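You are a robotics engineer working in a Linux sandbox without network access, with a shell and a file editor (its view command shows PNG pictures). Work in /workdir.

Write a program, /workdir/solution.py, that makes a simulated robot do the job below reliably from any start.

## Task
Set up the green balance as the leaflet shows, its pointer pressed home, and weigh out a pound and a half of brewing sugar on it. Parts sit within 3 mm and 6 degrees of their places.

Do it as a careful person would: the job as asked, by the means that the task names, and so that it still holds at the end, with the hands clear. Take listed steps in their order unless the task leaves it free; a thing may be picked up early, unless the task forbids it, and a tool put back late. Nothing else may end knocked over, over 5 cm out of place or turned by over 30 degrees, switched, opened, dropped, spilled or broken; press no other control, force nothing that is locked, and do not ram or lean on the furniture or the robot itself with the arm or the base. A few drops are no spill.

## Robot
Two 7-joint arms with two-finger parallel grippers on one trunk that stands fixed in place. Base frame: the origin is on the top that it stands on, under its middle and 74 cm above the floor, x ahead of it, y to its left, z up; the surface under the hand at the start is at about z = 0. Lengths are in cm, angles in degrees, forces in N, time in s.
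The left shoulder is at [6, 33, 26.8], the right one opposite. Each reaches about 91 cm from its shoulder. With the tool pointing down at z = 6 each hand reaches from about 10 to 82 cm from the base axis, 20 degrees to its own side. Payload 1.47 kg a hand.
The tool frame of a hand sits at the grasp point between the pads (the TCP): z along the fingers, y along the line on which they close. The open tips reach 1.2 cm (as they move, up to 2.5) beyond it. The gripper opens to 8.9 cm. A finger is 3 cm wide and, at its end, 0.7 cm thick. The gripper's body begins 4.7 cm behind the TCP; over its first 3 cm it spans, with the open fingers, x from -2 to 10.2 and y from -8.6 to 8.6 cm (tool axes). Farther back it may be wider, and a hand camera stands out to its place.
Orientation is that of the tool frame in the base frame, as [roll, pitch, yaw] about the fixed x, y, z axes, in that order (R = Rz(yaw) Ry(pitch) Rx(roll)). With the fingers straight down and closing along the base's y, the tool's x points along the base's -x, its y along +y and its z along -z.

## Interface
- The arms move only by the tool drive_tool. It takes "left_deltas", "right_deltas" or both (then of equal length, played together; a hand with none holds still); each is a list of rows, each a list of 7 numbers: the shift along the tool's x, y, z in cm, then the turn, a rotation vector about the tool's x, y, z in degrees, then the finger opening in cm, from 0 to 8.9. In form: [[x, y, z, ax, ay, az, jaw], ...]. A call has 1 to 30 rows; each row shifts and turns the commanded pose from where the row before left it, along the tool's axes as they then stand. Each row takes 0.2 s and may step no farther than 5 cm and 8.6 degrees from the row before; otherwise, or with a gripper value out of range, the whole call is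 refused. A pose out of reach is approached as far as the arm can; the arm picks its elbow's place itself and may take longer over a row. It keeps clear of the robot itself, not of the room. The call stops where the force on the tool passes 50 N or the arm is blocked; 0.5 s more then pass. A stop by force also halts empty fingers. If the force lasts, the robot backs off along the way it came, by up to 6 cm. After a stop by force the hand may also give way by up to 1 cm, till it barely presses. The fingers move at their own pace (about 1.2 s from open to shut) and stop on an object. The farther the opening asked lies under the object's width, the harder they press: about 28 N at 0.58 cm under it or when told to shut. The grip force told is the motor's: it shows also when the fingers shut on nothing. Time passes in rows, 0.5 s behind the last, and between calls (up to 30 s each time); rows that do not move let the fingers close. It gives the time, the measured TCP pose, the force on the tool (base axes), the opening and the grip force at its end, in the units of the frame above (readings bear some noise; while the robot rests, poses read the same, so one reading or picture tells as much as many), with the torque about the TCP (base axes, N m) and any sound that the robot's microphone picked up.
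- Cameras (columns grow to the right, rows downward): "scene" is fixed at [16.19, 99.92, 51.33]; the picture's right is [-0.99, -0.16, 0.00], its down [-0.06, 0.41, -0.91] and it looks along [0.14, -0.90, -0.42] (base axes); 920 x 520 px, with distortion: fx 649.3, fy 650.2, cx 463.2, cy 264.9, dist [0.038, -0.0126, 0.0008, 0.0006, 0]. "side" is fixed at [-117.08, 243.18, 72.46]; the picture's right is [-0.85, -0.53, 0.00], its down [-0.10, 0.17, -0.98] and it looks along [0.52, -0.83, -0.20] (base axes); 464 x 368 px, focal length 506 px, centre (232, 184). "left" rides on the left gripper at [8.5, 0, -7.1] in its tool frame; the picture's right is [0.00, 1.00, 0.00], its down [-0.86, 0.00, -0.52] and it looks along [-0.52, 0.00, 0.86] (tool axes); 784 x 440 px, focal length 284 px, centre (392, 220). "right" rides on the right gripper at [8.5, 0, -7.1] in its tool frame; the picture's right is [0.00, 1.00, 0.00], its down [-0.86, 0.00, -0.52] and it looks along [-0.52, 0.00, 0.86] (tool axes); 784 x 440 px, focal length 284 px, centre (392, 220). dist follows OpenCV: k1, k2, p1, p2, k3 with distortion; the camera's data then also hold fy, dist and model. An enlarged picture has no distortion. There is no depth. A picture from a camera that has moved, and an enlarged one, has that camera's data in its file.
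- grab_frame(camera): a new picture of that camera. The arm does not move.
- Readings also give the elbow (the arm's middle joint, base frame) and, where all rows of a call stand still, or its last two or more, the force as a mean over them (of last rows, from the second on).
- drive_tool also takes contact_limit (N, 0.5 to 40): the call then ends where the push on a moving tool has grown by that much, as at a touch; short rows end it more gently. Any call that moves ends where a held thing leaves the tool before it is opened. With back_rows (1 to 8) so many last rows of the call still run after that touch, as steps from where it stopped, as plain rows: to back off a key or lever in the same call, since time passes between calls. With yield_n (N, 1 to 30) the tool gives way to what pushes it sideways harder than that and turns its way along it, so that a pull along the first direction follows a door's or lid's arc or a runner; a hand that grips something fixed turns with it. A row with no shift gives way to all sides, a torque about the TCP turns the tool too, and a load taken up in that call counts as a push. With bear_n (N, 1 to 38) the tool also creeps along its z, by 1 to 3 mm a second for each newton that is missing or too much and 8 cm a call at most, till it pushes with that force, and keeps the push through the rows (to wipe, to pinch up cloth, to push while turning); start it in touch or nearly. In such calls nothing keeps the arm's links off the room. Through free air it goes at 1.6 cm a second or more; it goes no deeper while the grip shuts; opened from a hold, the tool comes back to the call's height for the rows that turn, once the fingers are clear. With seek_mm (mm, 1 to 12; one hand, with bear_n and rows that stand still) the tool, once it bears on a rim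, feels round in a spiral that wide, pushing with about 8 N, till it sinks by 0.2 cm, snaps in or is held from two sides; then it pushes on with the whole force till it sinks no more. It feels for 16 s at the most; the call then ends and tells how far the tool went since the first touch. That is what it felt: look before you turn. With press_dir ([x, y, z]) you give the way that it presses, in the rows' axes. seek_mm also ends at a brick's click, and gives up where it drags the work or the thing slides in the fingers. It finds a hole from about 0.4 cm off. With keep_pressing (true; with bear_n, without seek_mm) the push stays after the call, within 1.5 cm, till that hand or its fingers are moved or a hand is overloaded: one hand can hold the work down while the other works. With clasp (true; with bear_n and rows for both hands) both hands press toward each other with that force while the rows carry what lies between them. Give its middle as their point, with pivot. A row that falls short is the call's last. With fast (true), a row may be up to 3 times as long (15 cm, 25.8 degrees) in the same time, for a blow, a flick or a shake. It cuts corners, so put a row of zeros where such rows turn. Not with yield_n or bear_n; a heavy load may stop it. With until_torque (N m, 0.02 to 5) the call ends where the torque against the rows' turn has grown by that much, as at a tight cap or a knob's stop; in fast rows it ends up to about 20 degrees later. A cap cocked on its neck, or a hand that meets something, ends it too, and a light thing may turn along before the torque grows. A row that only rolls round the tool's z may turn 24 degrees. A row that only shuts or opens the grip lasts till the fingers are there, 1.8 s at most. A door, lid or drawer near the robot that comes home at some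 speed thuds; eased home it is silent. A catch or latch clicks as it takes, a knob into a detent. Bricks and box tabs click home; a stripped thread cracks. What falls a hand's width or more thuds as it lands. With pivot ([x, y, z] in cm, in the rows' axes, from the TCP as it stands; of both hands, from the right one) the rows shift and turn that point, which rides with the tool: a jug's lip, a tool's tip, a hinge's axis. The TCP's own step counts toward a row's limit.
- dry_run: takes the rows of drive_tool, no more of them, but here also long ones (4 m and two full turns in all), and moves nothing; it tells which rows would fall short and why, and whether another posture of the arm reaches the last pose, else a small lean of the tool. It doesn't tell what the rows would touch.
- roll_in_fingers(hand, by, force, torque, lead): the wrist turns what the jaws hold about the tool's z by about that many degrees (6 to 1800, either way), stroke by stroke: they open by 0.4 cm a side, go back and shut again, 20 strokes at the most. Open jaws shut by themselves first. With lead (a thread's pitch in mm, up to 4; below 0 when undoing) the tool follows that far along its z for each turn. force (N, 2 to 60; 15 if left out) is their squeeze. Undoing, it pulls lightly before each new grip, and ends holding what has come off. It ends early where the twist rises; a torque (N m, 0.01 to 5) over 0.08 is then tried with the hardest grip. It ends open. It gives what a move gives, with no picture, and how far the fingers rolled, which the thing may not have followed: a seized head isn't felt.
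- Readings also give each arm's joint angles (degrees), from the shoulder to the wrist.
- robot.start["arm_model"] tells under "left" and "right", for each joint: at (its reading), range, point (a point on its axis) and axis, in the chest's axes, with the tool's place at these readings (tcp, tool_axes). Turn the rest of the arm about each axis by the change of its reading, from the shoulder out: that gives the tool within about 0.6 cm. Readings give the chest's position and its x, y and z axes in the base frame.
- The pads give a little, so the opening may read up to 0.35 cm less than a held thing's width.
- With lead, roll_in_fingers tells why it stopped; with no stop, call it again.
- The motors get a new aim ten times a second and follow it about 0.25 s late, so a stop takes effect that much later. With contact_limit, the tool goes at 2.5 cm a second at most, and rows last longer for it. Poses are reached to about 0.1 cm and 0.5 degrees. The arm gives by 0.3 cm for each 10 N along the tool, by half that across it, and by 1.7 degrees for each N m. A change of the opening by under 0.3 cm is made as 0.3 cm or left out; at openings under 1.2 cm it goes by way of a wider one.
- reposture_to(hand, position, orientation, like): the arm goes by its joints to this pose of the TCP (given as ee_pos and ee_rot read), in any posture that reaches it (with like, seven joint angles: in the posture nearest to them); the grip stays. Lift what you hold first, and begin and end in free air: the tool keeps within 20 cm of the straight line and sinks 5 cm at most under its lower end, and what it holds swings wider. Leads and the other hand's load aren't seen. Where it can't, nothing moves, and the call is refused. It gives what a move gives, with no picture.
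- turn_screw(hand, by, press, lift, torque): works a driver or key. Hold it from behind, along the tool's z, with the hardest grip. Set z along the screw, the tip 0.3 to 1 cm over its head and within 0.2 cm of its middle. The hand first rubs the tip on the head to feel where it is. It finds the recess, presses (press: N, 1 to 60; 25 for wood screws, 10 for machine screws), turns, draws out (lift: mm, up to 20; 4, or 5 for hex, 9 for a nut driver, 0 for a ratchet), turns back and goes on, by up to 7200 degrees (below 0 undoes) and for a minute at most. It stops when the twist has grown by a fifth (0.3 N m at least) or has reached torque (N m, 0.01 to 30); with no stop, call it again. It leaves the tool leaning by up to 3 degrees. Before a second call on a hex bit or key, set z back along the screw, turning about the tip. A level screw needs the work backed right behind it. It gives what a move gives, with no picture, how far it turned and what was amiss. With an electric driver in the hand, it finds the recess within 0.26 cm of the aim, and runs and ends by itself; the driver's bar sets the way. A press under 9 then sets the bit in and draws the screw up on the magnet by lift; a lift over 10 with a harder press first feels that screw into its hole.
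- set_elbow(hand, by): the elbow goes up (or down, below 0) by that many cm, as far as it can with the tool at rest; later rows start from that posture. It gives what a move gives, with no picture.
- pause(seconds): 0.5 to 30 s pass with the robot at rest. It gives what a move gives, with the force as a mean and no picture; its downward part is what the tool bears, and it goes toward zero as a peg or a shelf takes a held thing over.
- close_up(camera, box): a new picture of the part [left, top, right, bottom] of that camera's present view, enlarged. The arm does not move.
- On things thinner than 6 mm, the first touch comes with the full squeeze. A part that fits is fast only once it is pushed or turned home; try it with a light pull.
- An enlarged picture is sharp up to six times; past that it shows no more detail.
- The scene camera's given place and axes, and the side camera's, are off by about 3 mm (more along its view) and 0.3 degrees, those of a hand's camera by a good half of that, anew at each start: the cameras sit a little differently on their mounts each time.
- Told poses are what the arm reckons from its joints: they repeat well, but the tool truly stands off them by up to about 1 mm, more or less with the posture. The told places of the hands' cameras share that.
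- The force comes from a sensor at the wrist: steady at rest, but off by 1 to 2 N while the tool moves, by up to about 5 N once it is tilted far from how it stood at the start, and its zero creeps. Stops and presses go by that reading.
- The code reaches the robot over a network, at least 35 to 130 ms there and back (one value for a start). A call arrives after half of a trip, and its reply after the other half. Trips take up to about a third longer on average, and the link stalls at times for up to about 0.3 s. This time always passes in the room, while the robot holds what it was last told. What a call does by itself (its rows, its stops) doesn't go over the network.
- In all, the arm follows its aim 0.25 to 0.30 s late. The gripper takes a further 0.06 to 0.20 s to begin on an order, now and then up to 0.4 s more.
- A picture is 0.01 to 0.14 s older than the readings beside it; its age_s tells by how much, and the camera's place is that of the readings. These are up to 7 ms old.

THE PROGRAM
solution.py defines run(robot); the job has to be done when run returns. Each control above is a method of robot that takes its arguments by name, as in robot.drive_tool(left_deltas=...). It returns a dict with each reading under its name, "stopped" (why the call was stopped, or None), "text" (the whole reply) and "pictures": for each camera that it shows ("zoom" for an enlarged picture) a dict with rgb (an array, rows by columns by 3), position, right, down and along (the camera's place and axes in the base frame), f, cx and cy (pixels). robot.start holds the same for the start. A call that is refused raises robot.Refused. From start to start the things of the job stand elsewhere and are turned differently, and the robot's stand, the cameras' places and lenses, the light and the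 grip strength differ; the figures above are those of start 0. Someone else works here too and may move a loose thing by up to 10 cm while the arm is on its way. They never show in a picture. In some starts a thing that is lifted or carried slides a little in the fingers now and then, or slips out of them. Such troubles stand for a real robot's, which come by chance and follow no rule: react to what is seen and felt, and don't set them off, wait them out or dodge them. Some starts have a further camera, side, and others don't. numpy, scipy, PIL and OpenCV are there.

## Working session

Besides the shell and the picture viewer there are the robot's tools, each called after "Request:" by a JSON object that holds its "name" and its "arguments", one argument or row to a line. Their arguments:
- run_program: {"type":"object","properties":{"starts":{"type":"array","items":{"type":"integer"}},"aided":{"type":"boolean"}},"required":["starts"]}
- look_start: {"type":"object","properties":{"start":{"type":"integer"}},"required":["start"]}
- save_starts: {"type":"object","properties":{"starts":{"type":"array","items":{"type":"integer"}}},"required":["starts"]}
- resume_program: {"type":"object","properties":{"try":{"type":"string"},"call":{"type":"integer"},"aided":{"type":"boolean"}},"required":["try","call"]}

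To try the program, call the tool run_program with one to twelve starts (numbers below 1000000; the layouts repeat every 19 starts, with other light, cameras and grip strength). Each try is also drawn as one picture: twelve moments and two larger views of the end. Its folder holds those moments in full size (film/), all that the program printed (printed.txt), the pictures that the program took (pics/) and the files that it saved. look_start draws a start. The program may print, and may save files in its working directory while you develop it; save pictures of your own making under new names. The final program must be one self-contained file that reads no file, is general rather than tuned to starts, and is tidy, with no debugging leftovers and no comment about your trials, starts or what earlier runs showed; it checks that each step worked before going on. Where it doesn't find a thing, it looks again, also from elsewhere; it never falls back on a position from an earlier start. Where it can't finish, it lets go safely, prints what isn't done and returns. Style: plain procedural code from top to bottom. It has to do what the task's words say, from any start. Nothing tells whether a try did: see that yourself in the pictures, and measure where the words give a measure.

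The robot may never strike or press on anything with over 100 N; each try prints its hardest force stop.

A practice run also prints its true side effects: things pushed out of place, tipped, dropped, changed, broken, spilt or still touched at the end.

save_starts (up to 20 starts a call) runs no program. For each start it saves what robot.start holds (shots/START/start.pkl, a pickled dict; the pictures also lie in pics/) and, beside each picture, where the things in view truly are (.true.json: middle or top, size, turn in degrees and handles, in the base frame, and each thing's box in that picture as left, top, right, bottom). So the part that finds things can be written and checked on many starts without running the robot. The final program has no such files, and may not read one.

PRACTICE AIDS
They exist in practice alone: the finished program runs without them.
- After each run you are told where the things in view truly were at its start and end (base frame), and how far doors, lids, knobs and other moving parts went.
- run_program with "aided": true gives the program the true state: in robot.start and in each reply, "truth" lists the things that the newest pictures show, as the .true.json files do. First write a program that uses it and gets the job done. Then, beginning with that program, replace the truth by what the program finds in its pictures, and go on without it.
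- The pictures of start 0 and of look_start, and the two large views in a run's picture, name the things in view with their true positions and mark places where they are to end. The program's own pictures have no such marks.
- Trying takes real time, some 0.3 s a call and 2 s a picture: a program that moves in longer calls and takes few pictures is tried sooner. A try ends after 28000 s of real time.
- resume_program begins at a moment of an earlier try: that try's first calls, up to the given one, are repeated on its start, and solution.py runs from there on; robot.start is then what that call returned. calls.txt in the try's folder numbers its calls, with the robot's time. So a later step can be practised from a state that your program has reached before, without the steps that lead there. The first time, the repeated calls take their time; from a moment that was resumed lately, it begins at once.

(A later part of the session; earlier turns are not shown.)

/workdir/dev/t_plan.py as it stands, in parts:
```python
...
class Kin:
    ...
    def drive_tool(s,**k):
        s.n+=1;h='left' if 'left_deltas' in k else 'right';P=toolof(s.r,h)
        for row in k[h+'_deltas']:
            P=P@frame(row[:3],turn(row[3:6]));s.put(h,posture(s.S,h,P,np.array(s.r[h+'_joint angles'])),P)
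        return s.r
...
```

```bash
cd /workdir/runs && for r in 104 109 111 113 107 95 102 112; do echo == $r; awk '/ plan scale/{p=1} p{print} /== scale/{exit}' 017_start$r/log.txt | grep -v STOP | cut -c1-200 | awk '/lower/{n++; if(n>1 && n<10) next} {print}' | head -9; done
```

```text
== 104
[82]  plan scale plate 0s left cost 0.0 w 0.4 open 2.6 pick [40.41 17.21  6.22] lean 1@152 cam -90 place [28.2   9.7  13.68] lean 0@90 cam -90 goal [28.2  9.7  8.4] in [0. 0. 4.] up [0. 0. 4.]
[95]  pick True 0.85 [-0.04 -0.01  0.  ] w 0.4 25.8
[102]  hold 0.46 0.46 0.80 0.80 0.81 0.81 0.73 0.75 0.57 0.63 shift [-0.44 -0.03  0.28] [ 0.2  0.7 -0.1] err [-0.18  0.13 -0.2 ] true tilt 0 yaw -90.0
[105]  lower short 1.08 of 1.20 F [0.0, 0.6, 0.7] off [-0.01 -0.07]
[132]  hold 0.46 0.48 0.84 0.84 0.83 0.83 0.73 0.77 0.52 0.52 shift [ 0.03  0.03 -0.  ] [-0.2  0.   0.1] err [-0.17  0.02 -0.17] true tilt 1 yaw -90.0
[143]  lower short 1.06 of 1.20 F [-0.1, 0.5, 0.6] off [0.07 0.03]
[147]  lower short -0.12 of 1.20 F [0.2, 0.2, -0.4] off [-0.04  0.01]
[162]  seat_error scale plat 0.31 0.56 0.44 0.55 0.94 0.94 [ 0.   -0.08  0.02] [28.2   9.62 11.32] tilt 0 yaw -0 err [-0.1  -0.28  0.02] true tilt 0 yaw -90.0
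[162] == scale plate True tries 1 t=265
== 109
[84]  plan scale plate 0s left cost 0.0 w 0.4 open 2.6 pick [45.41  7.55  6.15] lean 0@-177 cam -90 place [33.2   0.04 13.68] lean 0@92 cam -90 goal [33.2   0.04  8.4 ] in [0. 0. 4.] up [0. 0. 4.]
[96]  pick True 0.86 [-0.03 -0.02  0.  ] w 0.39 25.7
[103]  hold 0.47 0.47 0.83 0.84 0.84 0.84 0.81 0.87 0.44 0.57 shift [-0.33  0.05  0.2 ] [-0.   0.4 -0.1] err [-0.12  0.42 -0.16] true tilt 0 yaw -90.0
[106]  lower short 1.02 of 1.20 F [0.0, 0.6, 1.0] off [ 0.02 -0.02]
[133]  hold 0.49 0.48 0.87 0.88 0.88 0.87 0.72 0.79 0.51 0.51 shift [-0.03  0.01 -0.1 ] [-0.1  0.1 -0.1] err [-0.14  0.38 -0.12] true tilt 0 yaw -90.0
[144]  lower short 1.08 of 1.20 F [-0.1, 0.1, 0.7] off [-0.02  0.02]
[148]  lower short 0.93 of 1.20 F [-0.4, 0.3, 0.3] off [0.05 0.01]
[152]  lower short 0.98 of 1.20 F [0.7, 0.6, -0.2] off [0.03 0.06]
[156]  lower short 1.06 of 1.20 F [-0.2, 0.1, 0.5] off [0.03 0.03]
== 111
[84]  plan scale plate 0s left cost 0.0 w 0.4 open 2.6 pick [45.75  7.24  6.19] lean 0@117 cam -90 place [33.51 -0.27 13.68] lean 0@90 cam -90 goal [33.51 -0.27  8.4 ] in [0. 0. 4.] up [0. 0. 4.]
[96]  pick True 0.83 [-0.06 -0.03  0.  ] w 0.41 25.7
[102]  hold 0.59 0.44 0.79 0.79 0.81 0.82 0.77 0.82 0.48 0.56 shift [-0.47  0.03  0.3 ] [-0.  -0.3 -0.1] err [ 0.2   0.14 -0.22] true tilt 0 yaw -90.0
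[105]  lower short 1.03 of 1.20 F [-0.1, 0.1, 0.2] off [ 0.04 -0.05]
[132]  hold 0.56 0.46 0.83 0.82 0.82 0.82 0.74 0.75 0.48 0.47 shift [ 0.07  0.   -0.05] [-0.   0.5 -0.1] err [ 0.19 -0.01 -0.14] true tilt 0 yaw -90.0
[143]  lower short 1.11 of 1.20 F [0.0, 0.3, 0.3] off [-0.   -0.03]
[147]  lower short -0.01 of 1.20 F [-0.2, 0.0, -0.2] off [-0.02  0.01]
[160]  seat_error scale plat 0.25 0.60 0.54 0.65 0.93 0.93 [ 0.03 -0.06 -0.02] [33.53 -0.33 11.28] tilt 0 yaw -0 err [ 0.23 -0.23 -0.02] true tilt 0 yaw -90.0
[160] == scale plate True tries 1 t=270
== 113
[85]  plan scale plate 0s left cost 0.0 w 0.4 open 2.6 pick [45.75 12.3   6.21] lean 0@108 cam -90 place [33.57  4.78 13.68] lean 0@88 cam -90 goal [33.57  4.78  8.4 ] in [0. 0. 4.] up [0. 0. 4.]
[97]  pick True 0.83 [-0.03 -0.05 -0.  ] w 0.41 25.5
[103]  hold 0.52 0.46 0.85 0.85 0.88 0.88 0.77 0.83 0.49 0.63 shift [-0.39  0.    0.16] [-0.2  0.  -0.2] err [ 0.28  0.12 -0.16] true tilt 0 yaw -90.0
[106]  lower short 1.05 of 1.20 F [0.0, -0.5, 0.7] off [ 0.02 -0.07]
[133]  hold 0.49 0.46 0.87 0.87 0.87 0.88 0.75 0.82 0.51 0.54 shift [ 0.02  0.   -0.06] [ 0.1 -0.  -0.1] err [ 0.24  0.07 -0.15] true tilt 0 yaw -90.0
[144]  lower short 1.12 of 1.20 F [0.2, -0.1, 0.2] off [0.05 0.  ]
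[148]  lower short -0.02 of 1.20 F [-0.3, -0.3, 0.1] off [ 0.03 -0.01]
[161]  seat_error scale plat 0.26 0.59 0.49 0.57 0.93 0.93 [ 0.02 -0.06 -0.01] [33.59  4.72 11.29] tilt 0 yaw -0 err [ 0.29 -0.28 -0.01] true tilt 0 yaw -90.0
[161] == scale plate True tries 1 t=253
== 107
[86]  plan scale plate 0s left cost 0.0 w 0.4 open 2.6 pick [45.65 22.76  6.25] lean 0@108 cam -90 place [33.48 15.24 13.68] lean 0@-89 cam -90 goal [33.48 15.24  8.4 ] in [0. 0. 4.] up [0. 0. 4.]
[97]  pick True 0.84 [-0.07 -0.08  0.  ] w 0.39 25.4
[104]  hold 0.58 0.51 0.84 0.84 0.84 0.84 0.80 0.79 0.57 0.62 shift [-0.24 -0.03  0.11] [ 0.3 -0.1 -0.1] err [ 0.11  0.44 -0.06] true tilt 0 yaw -90.0
[107]  lower short 1.09 of 1.20 F [0.1, 0.2, 0.3] off [0.   0.06]
[134]  seat_error scale plat 0.35 0.59 0.53 0.57 0.94 0.94 [-0.03 -0.08  0.01] [33.45 15.16 11.31] tilt 0 yaw 0 err [0.15 0.26 0.01] true tilt 0 yaw -90.0
[134] == scale plate True tries 1 t=218
== 95
[85]  plan scale plate 0s left cost 0.0 w 0.4 open 2.6 pick [45.42 12.25  6.18] lean 1@152 cam -90 place [33.2   4.79 13.68] lean 0@90 cam -90 goal [33.2   4.79  8.4 ] in [0. 0. 4.] up [0. 0. 4.]
[97]  pick True 0.84 [-0.03 -0.02  0.  ] w 0.39 25.8
[103]  hold 0.51 0.40 0.85 0.85 0.86 0.86 0.78 0.80 0.48 0.61 shift [-0.41  0.03  0.13] [ 0.1  0.4 -0.2] err [-0.12  0.04 -0.16] true tilt 0 yaw -90.0
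[106]  lower short 1.09 of 1.20 F [-0.4, 0.0, 0.9] off [ 0.   -0.05]
[132]  seat_error scale plat 0.31 0.59 0.50 0.58 0.93 0.93 [ 0.01 -0.08  0.  ] [33.21  4.71 11.3 ] tilt 0 yaw -0 err [-0.09 -0.19  0.  ] true tilt 0 yaw -90.0
[132] == scale plate True tries 1 t=209
== 102
[88]  plan scale plate 0s left cost 0.0 w 0.4 open 2.6 pick [45.26 12.29  6.31] lean 1@-101 cam 90 place [33.1   4.76 13.68] lean 0@-88 cam 90 goal [33.1   4.76  8.4 ] in [0. 0. 4.] up [0. 0. 4.]
[101]  pick True 0.81 [-0.01  0.03 -0.  ] w 0.41 24.8
[107]  hold 0.53 0.39 0.87 0.87 0.87 0.87 0.83 0.85 0.47 0.47 shift [-0.01  0.    0.03] [-0.1 -0.9 -0.2] err [-0.23 -0.23  0.07] true tilt 1 yaw -90.0
[110]  lower short 0.10 of 1.20 F [-0.3, 0.3, 1.1] off [ 0.   -0.02]
[124]  seat_error scale plat 0.21 0.57 0.51 0.57 0.92 0.92 [ 0.01 -0.05  0.01] [33.11  4.71 11.31] tilt 0 yaw 0 err [-0.19 -0.29  0.01] true tilt 0 yaw -90.0
[124] == scale plate True tries 1 t=194
== 112
[87]  plan scale plate 0s left cost 0.0 w 0.4 open 2.6 pick [45.78 17.88  6.18] lean 0@60 cam -90 place [33.62 10.35 13.68] lean 0@-79 cam -90 goal [33.62 10.35  8.4 ] in [0. 0. 4.] up [0. 0. 4.]
[98]  pick True 0.87 [0.06 0.01 0.  ] w 0.4 25.4
[104]  hold 0.50 0.42 0.85 0.84 0.85 0.85 0.77 0.84 0.43 0.47 shift [-0.01  0.02 -0.06] [-0.1 -0.   0.1] err [0.3  0.36 0.06] true tilt 1 yaw -90.0
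[107]  lower short 0.10 of 1.20 F [-0.6, 1.0, 2.7] off [ 0.07 -0.03]
[120]  seat_error scale plat 0.39 0.60 0.51 0.56 0.94 0.94 [ 0.03 -0.09  0.01] [33.65 10.26 11.31] tilt 0 yaw -0 err [0.35 0.36 0.01] true tilt 0 yaw -90.0
[120] == scale plate True tries 1 t=176
```

```bash
cd /workdir/runs && awk 'NR>14' 017_start110/log.txt | grep -v "lower short\|STOP.*grown\| search" | cut -c1-210 | awk '/STOP/{n++; if(n>2) next} !/STOP/{n=0} {print}' | head -90
```

```text
[84]  plan scale plate 0s left cost 0.0 w 0.4 open 2.6 pick [45.71 17.49  6.24] lean 1@169 cam -90 place [33.48 10.   13.68] lean 0@62 cam -90 goal [33.48 10.    8.4 ] in [0. 0. 4.] up [0. 0. 4.]
[96]  pick True 0.80 [-0.02 -0.05 -0.  ] w 0.4 26.0
[101]  hold 0.49 0.48 0.83 0.83 0.83 0.83 0.77 0.77 0.49 0.54 shift [-0.37  0.01  0.15] [ 0.1 -0.5  0.2] err [ 0.18  0.25 -0.08] true tilt 1 yaw -90.0
[104]    STOP left [33.34, 9.66, 14.95] F [-0.1, 0.4, 0.5] w 0.4 row 8 (left changed by as much as was asked; the  
[108]    STOP left [33.45, 9.61, 14.96] F [0.1, 0.4, 0.2] w 0.4 row 9 (left changed by as much as was asked; the  
[131]  hold 0.48 0.47 0.80 0.79 0.79 0.80 0.74 0.75 0.52 0.49 shift [-0.03  0.01  0.08] [-0.1  0.7 -0.1] err [ 0.21  0.27 -0.14] true tilt 0 yaw -90.0
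[134]    STOP left [33.26, 9.49, 15.0] F [0.2, 0.4, 0.4] w 0.4 row 8 (left changed by as much as was asked; the  
[138]    STOP left [33.63, 9.52, 15.0] F [-0.2, 0.0, 0.5] w 0.4 row 7 (left changed by as much as was asked; the  
[167]  put_down FAILED
[172]    STOP left [45.62, 17.41, 7.44] F [0.0, 0.1, 0.2] w 0.4 row 23 (left changed by as much as was asked; th  
[188] == REVIEW tilt 0 0.33 0.42 0.50 0.39 0.33 [False, False, False, False, False, False, False, False, False] [8.8]
[216]  plan scale plate 0s left cost 0.0 w 0.4 open 2.6 pick [45.74 17.46  6.2 ] lean 1@146 cam 90 place [33.48 10.   13.68] lean 0@-140 cam 90 goal [33.48 10.    8.4 ] in [0. 0. 4.] up [0. 0. 4.]
[229]    STOP left [45.57, 17.5, 10.24] F [0.1, 0.3, 0.2] w 0.0 row 11 (left the held thing left the tool; the c  
[231]  pick False 0.87 [0.01 0.05 0.  ] w 2.6 0.0
[247]  plan scale plate 0s left cost 0.9 w 0.4 open 2.6 pick [45.7  16.82  6.04] lean 30@-92 cam 91 place [33.48  9.37 13.5 ] lean 30@-90 cam 90 goal [33.48 10.    8.4 ] in [0. 0. 4.] up [0. 0. 4.]
[260]  pick True 0.89 [-0.01  0.02  0.  ] w 0.4 25.8
[266]  hold 0.44 0.44 0.80 0.81 0.76 0.80 0.63 0.62 0.42 0.42 shift [ 0.04  0.04 -0.05] [ 0.  -0.3 -0.3] err [ 0.2  -0.02  0.09] true tilt 0 yaw -90.0
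[269]    STOP left [33.26, 9.29, 13.57] F [0.8, 0.3, 1.6] w 0.4 row 15 (left changed by as much as was asked; th  
[284]  seat_error scale plat 0.31 0.54 0.45 0.56 0.92 0.92 [-0.03 -0.07  0.  ] [33.46  9.93 11.3 ] tilt 0 yaw -0 err [0.16 0.03 0.  ] true tilt 0 yaw -90.0
[284] == scale plate True tries 3 t=461
[301]    dry: right hand would fall short: row 13, 14, 15, 16 (row 13: the arm would meet the other arm; short by 0.6 cm and 6.0 degrees; no cle
[302]    dry: right hand would fall short: row 14, 15, 16 (row 14: the arm would meet the other arm; short by 2.6 cm and 14.0 degrees; no clear 
[303]    dry: left hand would fall short: row 13, 14, 15, 16 (row 13: the arm would meet the other arm; short by 2.5 cm and 39.0 degrees; anothe
[304]  plan pointer 9s left cost 10.7 w 0.5 open 2.7 pick [49.73  9.17  3.96] lean 20@-46 cam 134 place [28.43 10.62 11.4 ] lean 70@165 cam 165 goal [30.68 10.01  7.55] in [0. 0. 4.] up [0. 0. 4.]
[305]  plan pointer 1s left cost 1.3 w 0.5 open 2.7 pick [49.76  9.14  3.71] lean 0@-136 cam -46 place [49.76  9.14 23.71] lean 0@-136 cam -46 goal [47.06 11.95 21.63] in [0. 0. 4.] up [0. 0. 4.]
[306]  plan pointer 0s right cost 3.8 w 0.5 open 2.7 pick [49.48  8.86  3.88] lean 10@-136 cam 134 place [ 55.52 -29.64   2.98] lean 10@90 cam -0 goal [ 59.42 -30.03   0.73] in [0. 0. 4.] up [0. 0. 4.]
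[307]    dry: right hand would fall short: row 15 (row 15: the arm would meet the other arm; short by 4.3 cm and 0.0 degrees; another posture of
[308]  plan pointer 2s right cost 4.5 w 0.5 open 2.7 pick [ 55.25 -30.03   2.89] lean 50@-180 cam -0 place [28.53 10.01 11.72] lean 40@180 cam 180 goal [30.68 10.01  7.55] in [0. 0. 4.] up [0. 0. 4.]
[322]  pick True 0.77 [-0.04  0.    0.  ] w 0.48 26.0
[330]  hold 0.00 0.00 0.72 0.72 0.72 0.72 0.41 0.73 0.14 0.44 shift [-0.1  -0.02  0.23] [ 0.  -0.4 -0.2] err [ 0.12 -0.17 -0.18] true tilt 89 yaw 88.0
[350]    dry: right hand would fall short: row 15 (row 15: the arm would meet the other arm; short by 4.3 cm and 0.0 degrees; another posture of
[351]  plan pointer 2s right cost 4.5 w 0.5 open 2.7 pick [ 55.38 -29.95   2.89] lean 50@179 cam -1 place [28.53 10.01 11.72] lean 40@180 cam 180 goal [30.68 10.01  7.55] in [0. 0. 4.] up [0. 0. 4.]
[368]  pick True 0.77 [-0.04  0.02  0.  ] w 0.4 25.8
[381]  hold 0.44 0.52 0.75 0.75 0.75 0.75 0.33 0.75 0.15 0.18 shift [ 0.07  0.02 -0.03] [-0.1 -1.6  0.1] err [ 0.21 -0.02  0.08] true tilt 2 yaw -157.0
[384]    STOP right [28.46, 10.04, 12.7] F [-0.9, -0.3, -1.8] w 0.4 row 9 (right changed by as much as was asked; th  
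[388]    STOP right [28.61, 10.08, 12.75] F [-1.0, -0.1, -1.5] w 0.4 row 8 (right changed by as much as was asked; th  
[424]  seat_error pointer 0.34 0.50 0.43 0.62 0.67 0.67 [-0.02 -0.06  0.17] [30.66  9.95 10.32] tilt 0 yaw 0 err [ 0.16 -0.05  0.12] true tilt 0 yaw -150.0
[433]     left [30.63, 9.92, 11.62] F [-1.3, 1.2, 11.1] w 0.92   12
[434]     left [30.72, 9.88, 11.45] F [2.7, -0.9, 2.7] w 1.4   20
[435]    STOP left [30.58, 9.99, 10.0] F [1.1, 0.3, 1.3] w 1.4 row 4 (left passed its limit at 50 N (the readin  28
[436]     left [30.63, 9.89, 10.01] F [-13.6, 11.2, 36.8] w 1.4   38
[437]     left [30.64, 9.89, 10.01] F [-14.5, 12.0, 39.3] w 1.4   38
[438]    STOP left [30.62, 9.91, 10.03] F [-0.1, 0.7, 2.0] w 1.4 row 2 (left changed by as much as was asked; the  
[440] == press False
[440] == pointer False tries 2 t=716
[453] == REVIEW tilt 0 0.35 0.45 0.51 0.39 0.34 [True, np.False_, False, False, False, False, False, False, False] [8.8]
[466]  plan pointer 10s left cost 2.7 w 0.5 open 1.4 pick [30.53  9.58 13.39] lean 10@-123 cam 57 place [30.51  9.71 13.4 ] lean 10@-120 cam 60 goal [30.68 10.01  7.55] in [0. 0. 4.] up [0. 0. 4.]
[479]  pick True 0.60 [-0.    0.05  0.  ] w 0.32 25.5
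[484]  hold 0.53 0.46 0.59 0.58 0.59 0.59 0.26 0.58 0.14 0.26 shift [ 0.04 -0.   -0.05] [0.  0.9 0. ] err [0.28 0.03 0.15] true tilt 2 yaw 177.0
[487]    STOP left [30.35, 9.67, 14.38] F [0.7, 0.3, 0.5] w 0.32 row 6 (left changed by as much as was asked; the  
[491]    STOP left [30.49, 9.68, 14.45] F [1.0, 0.1, 0.5] w 0.32 row 6 (left changed by as much as was asked; the  
[511]  seat_error pointer 0.33 0.49 0.42 0.61 0.67 0.67 [0.02 0.08 0.15] [30.7  10.09 10.3 ] tilt 1 yaw 0 err [ 0.2  -0.01  0.1 ] true tilt 0 yaw 177.0
[520]     left [30.61, 9.92, 11.61] F [0.0, 1.3, 8.1] w 0.96   12
[521]     left [30.68, 9.79, 11.65] F [-2.3, 2.6, 19.5] w 0.8   20
[522]     left [30.73, 9.83, 11.55] F [-6.0, 5.8, 29.2] w 0.8  snap 28
[523]    STOP left [30.66, 9.83, 11.7] F [0.0, 1.9, 3.2] w 0.52 row 3 (left changed by as much as was asked; the  
[525] == press True
[525] == pointer True tries 3 t=864
[542]  plan weight dish 1s left cost 0.4 w 0.6 open 2.8 pick [30.03 46.04  3.98] lean 0@-100 cam 140 place [35.01 20.   12.68] lean 0@82 cam 90 goal [30.7  20.01  9.6 ] in [0. 0. 4.] up [0. 0. 4.]
[557]  pick True 0.62 [-0.05 -0.04  0.  ] w 0.56 27.6
[564]  hold 0.37 0.50 0.57 0.56 0.49 0.54 0.29 0.38 0.29 0.38 shift [-0.32 -0.01  0.06] [0.1 0.5 0. ] err [ 0.26 -0.29  0.01] true tilt 1 yaw 64.0
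[567]    STOP left [34.79, 20.24, 17.01] F [0.2, -0.1, -0.9] w 0.56 row 12 (left changed by as much as was asked; th  
[568]    STOP left [34.84, 20.27, 16.99] F [0.4, -0.3, -0.9] w 0.56 row 2 (left changed by as much as was asked; the  
[611]  seat_error weight dis 0.23 0.27 0.36 0.48 0.71 0.71 [-0.06  0.04  0.03] [30.64 20.05  9.08] tilt 1 yaw -0 err [ 0.14  0.05 -0.02] true tilt 0 yaw 67.0
[611] == weight dish True tries 1 t=1002
[627]  plan pan 0s right cost 2.0 w 7.4 open 8.9 pick [17.81 -6.49  3.84] lean 13@-126 cam 83 place [26.98  0.01 12.64] lean 10@180 cam -0 goal [30.67  0.01  9.6 ] in [0. 0. 4.] up [-2.  0.  1.]
[643]  pick True 0.68 [-0.03  0.12  0.  ] w 7.44 16.6
[644] REFUSED reposture_to right [15.44 -6.09  6.26] it found no way there; nothing moved
[646] REFUSED reposture_to right [15.34 -6.23  8.37] it found no way there; nothing moved
[648] REFUSED reposture_to right [15.24 -6.31 10.29] it found no way there; nothing moved
[650] REFUSED reposture_to right [15.21 -6.33 12.18] it found no way there; nothing moved
[665]  hold 0.45 0.45 0.71 0.71 0.72 0.72 0.72 0.72 0.27 0.71 shift [-0.21 -0.07  0.55] [ 0.5 -7.4 -0.8] err [0.18 0.   0.03] true tilt 7 yaw -89.0
[685]  seat_error pan 0.71 0.27 0.31 0.51 0.65 0.65 [-0.17 -0.06 -0.02] [30.5  -0.05 10.38] tilt 2 yaw -1 err [ 0.1  -0.05  0.08] true tilt 0 yaw -91.0
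[685] == pan True tries 1 t=1124
[702]  plan one-pound we 1s left cost 0.4 w 5.8 open 8.0 pick [48.99 36.28  3.79] lean 0@-114 cam -24 place [30.7  20.01 12.19] lean 0@120 cam -60 goal [30.7  20.01  9.3 ] in [0. 0. 4.] up [0. 0. 4.]
[715]  pick True 0.59 [-0.06  0.01  0.  ] w 5.8 16.2
[723]  hold 0.16 0.20 0.72 0.72 0.73 0.72 0.21 0.72 0.18 0.72 shift [-0.06  0.01  0.02] [-0.2 -0.1  0. ] err [ 0.13 -0.    0.01] true tilt 0 yaw 86.0
[741]  seat_error one-pound  0.11 0.25 0.29 0.50 0.59 0.58 [ 0.04 -0.01  0.04] [30.74 20.    9.89] tilt 1 yaw -3 err [ 0.14 -0.    0.09] true tilt 0 yaw 86.0
[741] == one-pound weight True tries 1 t=1212
[759]  plan half-pound w 0s left cost 0.0 w 4.6 open 6.8 pick [38.18 49.13  3.74] lean 0@-86 cam 109 place [30.7  20.01 13.94] lean 0@-119 cam 60 goal [30.7  20.01 11.1 ] in [0. 0. 4.] up [0. 0. 4.]
[777]  pick True 0.77 [-0.03 -0.02  0.  ] w 4.6 16.5
[783]  hold 0.34 0.12 0.61 0.61 0.53 0.61 0.19 0.61 0.14 0.53 shift [ 0.09 -0.05 -0.04] [ 0.3  0.7 -0. ] err [0.28 0.12 0.13] true tilt 1 yaw -89.0
[786]    STOP left [30.5, 19.9, 15.71] F [0.8, 2.0, -1.8] w 4.6 row 14 (left changed by as much as was asked; th  
[787]    STOP left [30.49, 19.93, 13.99] F [0.3, 1.5, -1.8] w 4.6 row 12 (left changed by as much as was asked; th  
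[802]  seat_error half-pound 0.27 0.26 0.28 0.47 0.43 0.43 [-0.03 -0.1   0.04] [30.66 19.91 12.14] tilt 0 yaw 0 err [0.16 0.01 0.04] true tilt 0 yaw -89.0
[802] == half-pound weight True tries 1 t=1301
[818]  plan first pack o 0s right cost 0.0 w 5.3 open 7.5 pick [ 38.1  -11.32  11.23] lean 0@-122 cam -2 place [36.67 -0.   20.33] lean 0@179 cam -0 goal [36.67 -0.   10.  ] in [0. 0. 4.] up [0. 0. 4.]
[831]  pick True 0.85 [0.06 0.01 0.  ] w 5.28 16.6
[835]  hold 0.19 0.26 0.49 0.79 0.79 0.79 0.79 0.79 0.79 0.79 shift [-0.09  0.01  1.57] [ 0.1 -0.2 -0.1] err [ 0.17 -0.1  -0.04] true tilt 0 yaw 0.0
[850]  seat_error first pack 0.05 0.35 0.27 0.48 0.62 0.60 [ 0.01  0.04 -0.02] [36.68  0.04 15.88] tilt 0 yaw -1 err [ 0.18 -0.06 -0.02] true tilt 0 yaw -1.0
```

```bash
cd /workdir/runs && for f in 01[467]*/log.txt; do echo -n "${f:0:3}/${f:9:3} "; grep -E "^\[[0-9]+\]  .* (12|20|28|38)$|== press" $f | sed -E 's/.*\[[-0-9., ]+, ([0-9.]+)\] F \[.*, ([-0-9.]+)\] w ([0-9.]+) +(.*)/z\1 F\2 w\3 \4;/; s/.*== press/=/' | tr -d '\n' | cut -c1-230; echo; done; sed -n '430,440p' 017_start110/calls.txt | cut -c1-250
```

```text
014/54/ z11.64 F11.5 w0.92 12;z11.58 F19.6 w0.92 20;z11.51 F28.0 w0.95 snap 28;= True

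014/56/ z11.57 F11.4 w0.84 12;z11.48 F19.6 w0.84 snap 20;= True

014/58/ z11.66 F12.1 w0.84 12;z11.55 F21.6 w0.84 snap 20;= True

014/71/ z11.68 F11.9 w0.76 12;z11.62 F18.9 w0.76 20;z11.56 F27.4 w0.8 snap 28;= True

014/72/ 
014/76/ z11.6 F12.8 w0.84 snap 12;= True

016/78/ z11.62 F10.9 w0.92 12;z11.56 F19.5 w0.92 20;z11.48 F27.5 w0.92 snap 28;= True

016/79/ z11.62 F12.1 w0.9 12;z11.61 F19.9 w0.9 20;z11.51 F27.9 w0.96 snap 28;= True

016/80/ z11.65 F10.5 w0.87 12;z11.61 F19.8 w0.87 20;z11.5 F27.7 w0.92 snap 28;= True

016/81/ z11.47 F13.0 w0.88 snap 12;= True

016/82/ z11.65 F11.5 w0.75 12;z11.64 F19.6 w0.75 20;z11.56 F27.4 w0.81 snap 28;= True

016/83/ z11.66 F12.4 w0.8 12;z11.65 F20.0 w0.8 20;z11.53 F27.3 w0.84 snap 28;= True

016/84/ z11.65 F13.2 w0.85 12;z11.54 F19.1 w0.85 snap 20;= True

016/85/ 
016/86/ z11.65 F12.0 w0.77 12;z11.57 F18.9 w0.8 snap 20;= True

016/88/ z11.68 F12.2 w0.84 12;z11.56 F20.1 w0.84 snap 20;= True

016/89/ z11.61 F12.2 w0.91 12;z11.59 F20.5 w0.91 20;z11.49 F28.1 w0.91 snap 28;= True

016/91/ 
017/102 z11.71 F12.0 w0.75 12;z11.6 F21.0 w0.75 snap 20;= True

017/104 z11.11 F-0.2 w1.39 snap 12;= True

017/106 z11.7 F12.0 w0.84 12;z11.62 F20.8 w0.87 20;z11.55 F27.3 w0.87 snap 28;= True

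017/107 z11.61 F11.7 w0.84 12;z11.49 F19.0 w0.93 snap 20;= True

017/109 z11.4 F11.2 w1.09 snap 12;= True

017/110 z11.62 F11.1 w0.92 12;z11.45 F2.7 w1.4 20;z10.0 F1.3 w1.4 row 4 (left passed its limit at 50 N (the readin  28;z10.01 F36.8 w1.4 38;z10.01 F39.3 w1.4 38;= Falsez11.61 F8.1 w0.96 12;z11.65 F19.5 w0.8 20;z11.55 F29.2 w0.8 snap 28;= 

017/111 z11.53 F11.6 w0.84 snap 12;= True

017/112 z11.65 F11.1 w0.88 12;z11.61 F19.7 w0.88 20;z11.52 F29.3 w0.93 snap 28;= True

017/113 z11.51 F10.1 w1.04 12;z11.51 F21.0 w1.0 20;z11.46 F27.7 w1.0 28;z11.39 F37.6 w1.0 snap 38;= True

017/95/ z11.68 F10.8 w0.86 12;z11.59 F19.4 w0.82 snap 20;= True

017/96/ z11.59 F12.0 w0.87 12;z11.5 F21.7 w0.87 snap 20;= True

017/99/ z11.58 F12.7 w0.79 12;z11.48 F19.0 w0.83 snap 20;= True

430 691.5 s reposture_to
431 695.7 s drive_tool
432 697.3 s drive_tool
433 699.9 s drive_tool
434 703.1 s drive_tool
435 704.3 s drive_tool
436 706.9 s drive_tool
437 709.5 s drive_tool
438 710.6 s drive_tool
439 712.2 s drive_tool
440 715.6 s drive_tool
```

```bash
cd /workdir/runs && for f in 017*/log.txt; do awk -v R=${f:9:3} '/ plan /{name=$3; cam=$0; sub(/.* place /,"",cam); sub(/ goal.*/,"",cam); sub(/.*lean/,"",cam); hand=($0~/ left cost/)?"L":"R"} / hold /{h=$0; sub(/.*shift /,"",h); sub(/ err.*/,"",h); first=1} / lower /{if(first && name!="scale" && name!~/first|second|third/) print name, R, hand, cam, h, $4, "of", $6; first=0}' $f; done | sort | tr -s ' ' | cut -c1-110
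```

```text
half-pound 102 L 0@-76 cam -75 [-0.11 -0.02 0.12] [-0.2 -0.5 0. ] 2.60 of 2.90
half-pound 104 L 20@-90 cam 90 [ 0.16 0.05 -0.15] [0.1 0.1 0.1] 0.19 of 2.90
half-pound 106 L 0@-89 cam -90 [-0.12 -0.01 0.05] [ 0.4 -0.6 0. ] 0.02 of 2.90
half-pound 107 L 0@121 cam -60 [ 0.26 -0.01 -0.28] [ 0.1 0.6 -0. ] 2.88 of 2.90
half-pound 109 L 0@86 cam -75 [ 0.09 0. -0.23] [ 0.1 -0.1 0. ] 0.23 of 2.90
half-pound 110 L 0@-119 cam 60 [ 0.09 -0.05 -0.04] [ 0.3 0.7 -0. ] 0.08 of 2.90
half-pound 111 L 0@-121 cam 60 [-0.02 -0. -0.07] [ 0.3 -0.4 -0. ] 0.04 of 2.90
half-pound 112 L 0@-90 cam 90 [ 0.06 -0.04 -0.12] [0. 0. 0.] 0.04 of 2.90
half-pound 113 L 10@-105 cam 75 [ 0.13 0.02 -0.13] [0.1 0.4 0. ] 0.11 of 2.90
half-pound 95/ L 0@27 cam -120 [-0.07 0.09 0.16] [-0. -1.6 0. ] -0.02 of 2.90
half-pound 96/ L 0@135 cam -45 [-0.08 -0.04 0.03] [-0.2 -1.1 0. ] -0.06 of 2.90
half-pound 99/ L 0@60 cam -120 [ 0.01 -0.02 -0.03] [ 0.3 -1.6 -0. ] -0.03 of 2.90
one-pound 102 L 10@-120 cam 60 [0. 0. 0.05] [ 0.4 -1.3 0.1] -0.02 of 6.10
one-pound 104 L 0@-75 cam -75 [-0. -0.02 -0.04] [-0. 0.4 0. ] 0.02 of 6.10
one-pound 106 L 0@121 cam -60 [-0.11 0.01 0.07] [-0.1 0.1 -0. ] -0.01 of 6.10
one-pound 107 L 0@-30 cam -30 [-0.02 -0.02 -0.04] [-0.1 0. -0. ] -0.03 of 6.10
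one-pound 109 L 0@-60 cam -60 [-0.01 0.04 -0.02] [-0.2 0.3 0.1] -0.02 of 6.10
one-pound 110 L 0@120 cam -60 [-0.06 0.01 0.02] [-0.2 -0.1 0. ] 0.01 of 6.10
one-pound 111 L 0@149 cam -30 [-0.01 0.01 0.05] [-0. -0.1 -0. ] -0.02 of 6.10
one-pound 112 L 0@119 cam -60 [-0.14 0.01 0.03] [-0.2 -0.2 -0. ] -0.04 of 6.10
one-pound 113 L 0@-107 cam 75 [-0.03 0.04 0.02] [ 0.2 -0.6 -0. ] 0.00 of 6.10
one-pound 95/ L 0@69 cam 75 [-0. 0.04 -0.04] [-0.3 -0.5 0. ] 1.46 of 6.10
one-pound 96/ L 0@-90 cam 90 [-0.09 -0.02 -0.01] [ 0.1 -1.1 -0. ] -0.01 of 6.10
one-pound 99/ L 0@120 cam -60 [-0.08 -0.01 0.01] [-0.6 -0.3 0. ] 0.19 of 6.10
pan 102 R 10@0 cam -180 [ 0.02 -0.04 0.01] [ 0.7 -0.1 0.3] -0.07 of 2.00
pan 104 R 0@39 cam 0 [-0.09 0.01 -0.01] [ 0.1 0.2 -0.2] 0.04 of 2.00
pan 106 R 0@121 cam -180 [-0.05 -0.02 -0.06] [ 1.3 0. -0.4] 0.07 of 2.00
pan 107 R 0@-3 cam 0 [-0.07 0.04 -0.02] [-0.6 0. 0.2] -0.07 of 2.00
pan 109 R 0@-180 cam 0 [ 0.03 0.08 -0.02] [-0.5 -0.2 -0.2] -0.11 of 2.00
pan 110 R 10@180 cam -0 [-0.21 -0.07 0.55] [ 0.5 -7.4 -0.8] 0.05 of 2.00
pan 111 R 0@-180 cam 0 [ 0.16 0.12 -0.04] [-1.2 -0. 0.7] 0.06 of 2.00
pan 112 R 0@-175 cam 0 [0.06 0.03 0.11] [ 0.1 0.2 -0.3] 0.03 of 2.00
pan 113 R 0@-110 cam 0 [ 0.08 0.07 -0.06] [-0.9 0.3 0. ] -0.01 of 2.00
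pan 95/ R 0@173 cam -0 [ 0.08 0.02 -0.02] [-0.4 0. -0.5] 0.05 of 2.00
pan 96/ R 0@-63 cam 180 [-0.02 -0.01 0.03] [ 0.2 -0.3 -0.4] 0.02 of 2.00
pan 99/ R 10@-180 cam 0 [-0.08 0.03 -0.05] [-0.3 0.1 -0.3] -0.04 of 2.00
pointer 102 L 40@-150 cam -150 [-0.1 -0.01 -0.08] [-0.2 -0.4 0.2] 0.96 of 1.05
pointer 104 R 50@-120 cam 60 [ 0.08 0.05 -0.07] [-0.1 1.1 -0.1] -0.02 of 1.05
pointer 104 R 50@-120 cam 60 [-0.24 0.02 0.31] [-0. -1.4 -0. ] -0.06 of 0.60
pointer 106 L 40@-150 cam -150 [ 0.11 -0.03 -0.25] [ 0.2 -0.6 -0.1] 0.95 of 1.05
pointer 107 L 50@-135 cam 45 [ 0.17 -0.01 -0.22] [0.1 3.9 0.1] 0.09 of 1.05
pointer 109 L 50@-150 cam -150 [-0.03 0.02 0.06] [-0.1 -0.9 0.1] -0.03 of 1.05
pointer 110 L 10@-120 cam 60 [ 0.04 -0. -0.05] [0. 0.9 0. ] 1.03 of 1.05
pointer 110 R 40@180 cam 180 [ 0.07 0.02 -0.03] [-0.1 -1.6 0.1] 0.90 of 1.05
pointer 110 R 40@180 cam 180 [-0.1 -0.02 0.23] [ 0. -0.4 -0.2] -0.09 of 0.60
pointer 111 R 60@135 cam 135 [ 0.04 -0. 0.07] [ 0.1 -0.3 0.4] -0.01 of 0.60
pointer 111 R 60@135 cam 135 [-0.13 0.01 0.11] [-0. 0.4 0. ] -0.03 of 1.05
pointer 112 L 60@-135 cam 45 [ 0.05 -0.01 -0.07] [0. 0.8 0. ] 0.97 of 1.05
pointer 113 R 60@160 cam 160 [ 0.08 0.08 -0.09] [ 0. -0.8 -0.5] 0.13 of 0.60
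pointer 113 R 60@160 cam 160 [-0.23 0.01 -0.11] [ 0.2 -0.7 -0.4] -0.01 of 1.05
pointer 95/ R 60@-100 cam 80 [ 0.01 0.06 -0.1 ] [-0. 1.1 0. ] 0.01 of 1.05
pointer 96/ R 70@160 cam 160 [-0.02 0.03 -0.06] [ 0. -1.5 0. ] 0.07 of 0.60
pointer 96/ R 70@160 cam 160 [-0.07 -0. -0.02] [-0.1 -2.5 0.1] -0.03 of 1.05
pointer 99/ L 40@-150 cam -150 [-0.19 -0.02 0.02] [ 0.2 1.3 -0.1] 0.94 of 1.05
pointer 99/ L 60@-105 cam -105 [-0.05 -0.03 0.15] [-0. 1.1 -0.1] 0.08 of 0.60
weight 102 L 20@45 cam -135 [-0.17 0.11 -0.02] [-1.7 2.3 -0.6] 0.08 of 5.45
weight 104 L 0@135 cam -45 [ 0.23 -0.03 -0.12] [ 0.2 -1.6 0. ] 0.02 of 5.10
weight 106 L 0@92 cam 90 [-0.2 -0.05 0.1 ] [0.3 0.8 0. ] -0.04 of 5.10
weight 107 L 0@-102 cam 90 [-0.08 -0.04 -0.03] [1.1 0.4 0. ] -0.06 of 5.10
weight 109 L 20@-120 cam 60 [-0.28 -0.02 0.05] [ 0. -0.4 -0.1] -0.06 of 5.45
weight 110 L 0@82 cam 90 [-0.32 -0.01 0.06] [0.1 0.5 0. ] 4.23 of 5.10
weight 111 L 0@-88 cam 90 [-0.09 0.02 -0.08] [-0.1 1.4 0. ] -0.01 of 5.10
weight 112 L 0@90 cam 90 [-0.1 -0.04 0.08] [ 1.1 0.6 -0. ] 0.01 of 5.10
weight 113 L 0@-16 cam -45 [0.29 0.05 0.09] [ 0.3 -1.6 0. ] 0.13 of 5.10
weight 95/ L 0@87 cam 90 [-0.25 -0. 0.02] [ 0.2 0.7 -0. ] 2.08 of 5.10
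weight 96/ L 10@-75 cam 105 [-0.33 -0.04 -0.06] [0.1 0.9 0. ] 0.02 of 5.45
weight 99/ L 10@-75 cam 105 [-0.34 -0.03 0.18] [-1.5 3.6 -0.3] 0.03 of 5.45
```

```bash
cd /workdir && cp solution.py /tmp/keep.py && cat > solution.py <<'EOF'
def show(t, r):
    print(t, r['left_ee_pos'], r['left_ee_rot'], 'F', r['left_force'], 'w', r['left_width'], 'g', r['left_gripper_force'], r['stopped'], r.get('heard'),
          [(x['centre'], x['tilt']) for x in r.get('truth') or [] if 'pointer' in x['name']])
def run(robot):
    W = 0.8
    show('start', robot.start)
    show('jaw', robot.drive_tool(left_deltas=[[0, 0, 0, 0, 0, 0, W]] * 3))
    robot.close_up(camera='right', box=[300, 100, 480, 200])
    for f in (4, 8, 12, 16, 20, 24, 28):
        r = robot.drive_tool(left_deltas=[[0, 0, 0, 0, 0, 0, W]] * 10, bear_n=f)
        show(f, r)
        if r['left_width'] > 1.3 or r.get('heard'): break
    robot.grab_frame(camera='right')
    robot.close_up(camera='left', box=[292, 200, 492, 312])
EOF
```

```text
(no output)
```

Request:
{"name": "resume_program", "arguments": {
  "try": "017_start110",
  "call": 431,
  "aided": true
}}

```text
start 110: the program ran to its end; ended at 713 s after 10 calls; force stops 0; side effects: bal pointer is still touched; picture: runs/018_start110/film.png
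truly, at the start (base frame, cm): scale plate middle [45.5, 17.5, 3.8], turned -90.0 degrees; round weight dish middle [27.0, 42.7, 1.8], turned 114.0 degrees; long brass pan middle [18.4, -2.8, 2.2], turned -8.0 degrees; one-pound weight middle [48.7, 36.3, 2.1], turned 122.0 degrees; half-pound weight middle [37.9, 49.1, 1.9], turned -41.0 degrees; half-pound brewing sugar pack middle [26.2, -22.5, 6.8], turned -76.0 degrees; half-pound brewing sugar pack middle [48.1, -18.9, 6.8], turned -167.0 degrees; half-pound brewing sugar pack middle [37.9, -11.3, 6.8], turned -2.0 degrees; red pointer middle [49.0, 10.2, 1.6], turned -56.0 degrees; weight spike middle [30.5, 20.0, 8.8], turned to 0.0 degrees (shut -5.0, open 5.0); pan cradle middle [30.5, 0.0, 8.5], turned to 0.0 degrees (shut -5.0, open 5.0); quarter-pound weight middle [47.0, 29.0, 1.8], turned -90.0 degrees; half-pound granulated sugar pack middle [47.5, -2.0, 5.7], turned -90.0 degrees; balance beam middle [30.5, 10.0, 6.7], turned to -0.0 degrees (shut -4.0, open 4.0); kitchen balance middle [30.5, 10.0, 5.3], turned -90.0 degrees; balance leaflet middle [62.5, 10.0, 13.3], turned -90.0 degrees
truly, at the end (base frame, cm): scale plate middle [33.3, 9.9, 11.3], turned -90.0 degrees; round weight dish middle [27.0, 42.7, 1.8], turned 114.0 degrees; long brass pan middle [18.3, -2.8, 2.2], turned -8.0 degrees; one-pound weight middle [48.7, 36.3, 2.1], turned 122.0 degrees; half-pound weight middle [37.9, 49.1, 1.9], turned -41.0 degrees; half-pound brewing sugar pack middle [26.3, -22.5, 6.8], turned -74.0 degrees; half-pound brewing sugar pack middle [48.1, -18.9, 6.8], turned -167.0 degrees; half-pound brewing sugar pack middle [37.9, -11.3, 6.8], turned -2.0 degrees; red pointer middle [30.7, 9.8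, 10.1], turned -156.0 degrees; balance beam middle [30.5, 10.0, 6.7], turned to -4.0 degrees (shut -4.0, open 4.0); kitchen balance middle [30.5, 10.0, 5.3], turned -90.0 degrees; weight spike middle [30.5, 20.0, 9.4], turned to 4.0 degrees (shut -5.0, open 5.0); pan cradle middle [30.5, 0.0, 7.8], turned to 4.0 degrees (shut -5.0, open 5.0); grey work board middle [35.5, 10.0, 1.1], turned -90.0 degrees; half-pound granulated sugar pack middle [47.5, -2.0, 5.7], turned -90.0 degrees; quarter-pound weight middle [47.0, 29.0, 1.8], turned -90.0 degrees
truly, parts that move: weight spike turns from -5 (shut) to 5 (open) degrees: 0 at the start, -1 to 4 on the way, 4 at the end; pan cradle turns from -5 (shut) to 5 (open) degrees: 0 at the start, -1 to 4 on the way, 4 at the end; balance beam turns from -4 (shut) to 4 (open) degrees: -0 at the start, -4 to 1 on the way, -4 at the end
start [30.45, 10.0, 12.4] [-180.0, 0.0, -180.0] F [0.3, 0.2, 0.5] w 2.52 g 0.1 None None [([30.5, 10.0, 10.2], 0)]
jaw [30.45, 10.0, 12.4] [-180.0, 0.0, 179.5] F [0.4, 0.2, 0.5] w 0.8 g 0.1 None None [([30.5, 10.0, 10.2], 0)]
4 [30.55, 9.94, 11.69] [-180.0, 0.0, 179.5] F [0.1, 0.4, 3.8] w 0.84 g 0.1 None None [([30.5, 10.0, 10.2], 0)]
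8 [30.57, 9.9, 11.65] [-180.0, 0.1, 179.5] F [-0.4, 1.5, 7.4] w 0.88 g 0.8 None None [([30.5, 10.0, 10.2], 1)]
12 [30.65, 9.86, 11.63] [-180.0, 0.1, 179.6] F [-2.3, 2.6, 13.9] w 0.88 g 1.9 None None [([30.6, 9.9, 10.2], 2)]
16 [30.66, 9.88, 11.61] [-179.9, 0.4, 179.6] F [-2.6, 2.3, 15.7] w 0.92 g 2.0 None None [([30.6, 9.9, 10.2], 2)]
20 [30.69, 9.79, 11.59] [180.0, 0.4, 179.7] F [-2.3, 2.5, 19.6] w 0.92 g 17.5 None None [([30.7, 9.8, 10.2], 5)]
24 [30.71, 9.84, 11.5] [180.0, 0.4, 179.7] F [-4.2, 4.2, 24.5] w 0.88 g 17.3 None snap [([30.7, 9.8, 10.1], 5)]
```

```bash
cd /workdir && sed -i 's/W = 0.8/W = 0.0/; s/(4, 8, 12, 16, 20, 24, 28)/(8, 14, 20, 28, 38)/' solution.py && sed -i "s/    robot.grab_frame(camera='right')/    show('open', robot.drive_tool(left_deltas=[[0, 0, -0.1, 0, 0, 0, W]] * 2 + [[0, 0, 0, 0, 0, 0, 2.5]] * 3))\n    show('up', robot.drive_tool(left_deltas=[[0, 0, -1, 0, 0, 0, 2.5]] * 6))\n    robot.grab_frame(camera='right')/" solution.py && cat solution.py
```

```text
def show(t, r):
    print(t, r['left_ee_pos'], r['left_ee_rot'], 'F', r['left_force'], 'w', r['left_width'], 'g', r['left_gripper_force'], r['stopped'], r.get('heard'),
          [(x['centre'], x['tilt']) for x in r.get('truth') or [] if 'pointer' in x['name']])
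def run(robot):
    W = 0.0
    show('start', robot.start)
    show('jaw', robot.drive_tool(left_deltas=[[0, 0, 0, 0, 0, 0, W]] * 3))
    robot.close_up(camera='right', box=[300, 100, 480, 200])
    for f in (8, 14, 20, 28, 38):
        r = robot.drive_tool(left_deltas=[[0, 0, 0, 0, 0, 0, W]] * 10, bear_n=f)
        show(f, r)
        if r['left_width'] > 1.3 or r.get('heard'): break
    show('open', robot.drive_tool(left_deltas=[[0, 0, -0.1, 0, 0, 0, W]] * 2 + [[0, 0, 0, 0, 0, 0, 2.5]] * 3))
    show('up', robot.drive_tool(left_deltas=[[0, 0, -1, 0, 0, 0, 2.5]] * 6))
    robot.grab_frame(camera='right')
    robot.close_up(camera='left', box=[292, 200, 492, 312])
```

Request:
{"name": "resume_program", "arguments": {
  "try": "017_start110",
  "call": 431,
  "aided": true
}}

```text
start 110: the program ran to its end; ended at 712 s after 10 calls; force stops 0; side effects: none; picture: runs/019_start110/film.png
truly, at the start (base frame, cm): scale plate middle [45.5, 17.5, 3.8], turned -90.0 degrees; round weight dish middle [27.0, 42.7, 1.8], turned 114.0 degrees; long brass pan middle [18.4, -2.8, 2.2], turned -8.0 degrees; one-pound weight middle [48.7, 36.3, 2.1], turned 122.0 degrees; half-pound weight middle [37.9, 49.1, 1.9], turned -41.0 degrees; half-pound brewing sugar pack middle [26.2, -22.5, 6.8], turned -76.0 degrees; half-pound brewing sugar pack middle [48.1, -18.9, 6.8], turned -167.0 degrees; half-pound brewing sugar pack middle [37.9, -11.3, 6.8], turned -2.0 degrees; red pointer middle [49.0, 10.2, 1.6], turned -56.0 degrees; weight spike middle [30.5, 20.0, 8.8], turned to 0.0 degrees (shut -5.0, open 5.0); pan cradle middle [30.5, 0.0, 8.5], turned to 0.0 degrees (shut -5.0, open 5.0); quarter-pound weight middle [47.0, 29.0, 1.8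], turned -90.0 degrees; half-pound granulated sugar pack middle [47.5, -2.0, 5.7], turned -90.0 degrees; balance beam middle [30.5, 10.0, 6.7], turned to -0.0 degrees (shut -4.0, open 4.0); kitchen balance middle [30.5, 10.0, 5.3], turned -90.0 degrees; balance leaflet middle [62.5, 10.0, 13.3], turned -90.0 degrees
truly, at the end (base frame, cm): scale plate middle [33.3, 9.9, 11.3], turned -90.0 degrees; round weight dish middle [27.0, 42.7, 1.8], turned 114.0 degrees; long brass pan middle [18.3, -2.8, 2.2], turned -8.0 degrees; one-pound weight middle [48.7, 36.3, 2.1], turned 122.0 degrees; half-pound weight middle [37.9, 49.1, 1.9], turned -41.0 degrees; half-pound brewing sugar pack middle [26.3, -22.5, 6.8], turned -74.0 degrees; half-pound brewing sugar pack middle [48.1, -18.9, 6.8], turned -167.0 degrees; half-pound brewing sugar pack middle [37.9, -11.3, 6.8], turned -2.0 degrees; red pointer middle [30.5, 10.0, 10.1], turned -150.0 degrees; balance beam middle [30.5, 10.0, 6.7], turned to -0.4 degrees (shut -4.0, open 4.0); weight spike middle [30.5, 20.0, 8.8], turned to 0.4 degrees (shut -5.0, open 5.0); pan cradle middle [30.5, 0.0, 8.4], turned to 0.4 degrees (shut -5.0, open 5.0); kitchen balance middle [30.5, 10.0, 5.3], turned -90.0 degrees; grey work board middle [35.5, 10.0, 1.1], turned -90.0 degrees; half-pound granulated sugar pack middle [47.5, -2.0, 5.7], turned -90.0 degrees; quarter-pound weight middle [47.0, 29.0, 1.8], turned -90.0 degrees
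truly, parts that move: weight spike turns from -5 (shut) to 5 (open) degrees: 0 at the start, 0 to 4 on the way, 0.4 at the end; pan cradle turns from -5 (shut) to 5 (open) degrees: 0 at the start, 0 to 4 on the way, 0.4 at the end; balance beam turns from -4 (shut) to 4 (open) degrees: -0 at the start, -4 to -0 on the way, -0.4 at the end
start [30.45, 10.0, 12.4] [-180.0, 0.0, -180.0] F [0.3, 0.2, 0.5] w 2.52 g 0.1 None None [([30.5, 10.0, 10.2], 0)]
jaw [30.45, 10.0, 12.4] [-180.0, 0.0, 179.5] F [0.4, 0.2, 0.3] w 0.44 g 26.0 None None [([30.5, 10.0, 10.2], 1)]
8 [30.57, 9.93, 12.39] [-179.9, 0.1, 179.5] F [-2.0, 0.7, 8.7] w 0.44 g 26.0 None None [([30.6, 10.0, 10.2], 1)]
14 [30.58, 9.83, 12.37] [-179.9, 0.2, 179.5] F [-2.6, 1.6, 14.5] w 0.44 g 25.6 None None [([30.6, 9.8, 10.2], 3)]
20 [30.68, 9.74, 12.33] [-180.0, 0.1, 179.5] F [-5.4, 3.2, 21.4] w 0.44 g 26.3 None None [([30.7, 9.8, 10.2], 6)]
28 [30.69, 9.77, 12.25] [-180.0, 0.4, 179.5] F [-6.4, 5.5, 28.1] w 0.44 g 25.8 None snap [([30.7, 9.8, 10.1], 6)]
open [30.49, 9.97, 11.15] [179.7, 0.0, -180.0] F [0.6, 0.1, 0.5] w 2.48 g 0.1 None None [([30.5, 10.0, 10.1], 0)]
up [30.47, 10.01, 17.14] [179.8, 0.1, -180.0] F [0.5, 0.1, 0.4] w 2.48 g 0.1 None None [([30.5, 10.0, 10.1], 0)]
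```

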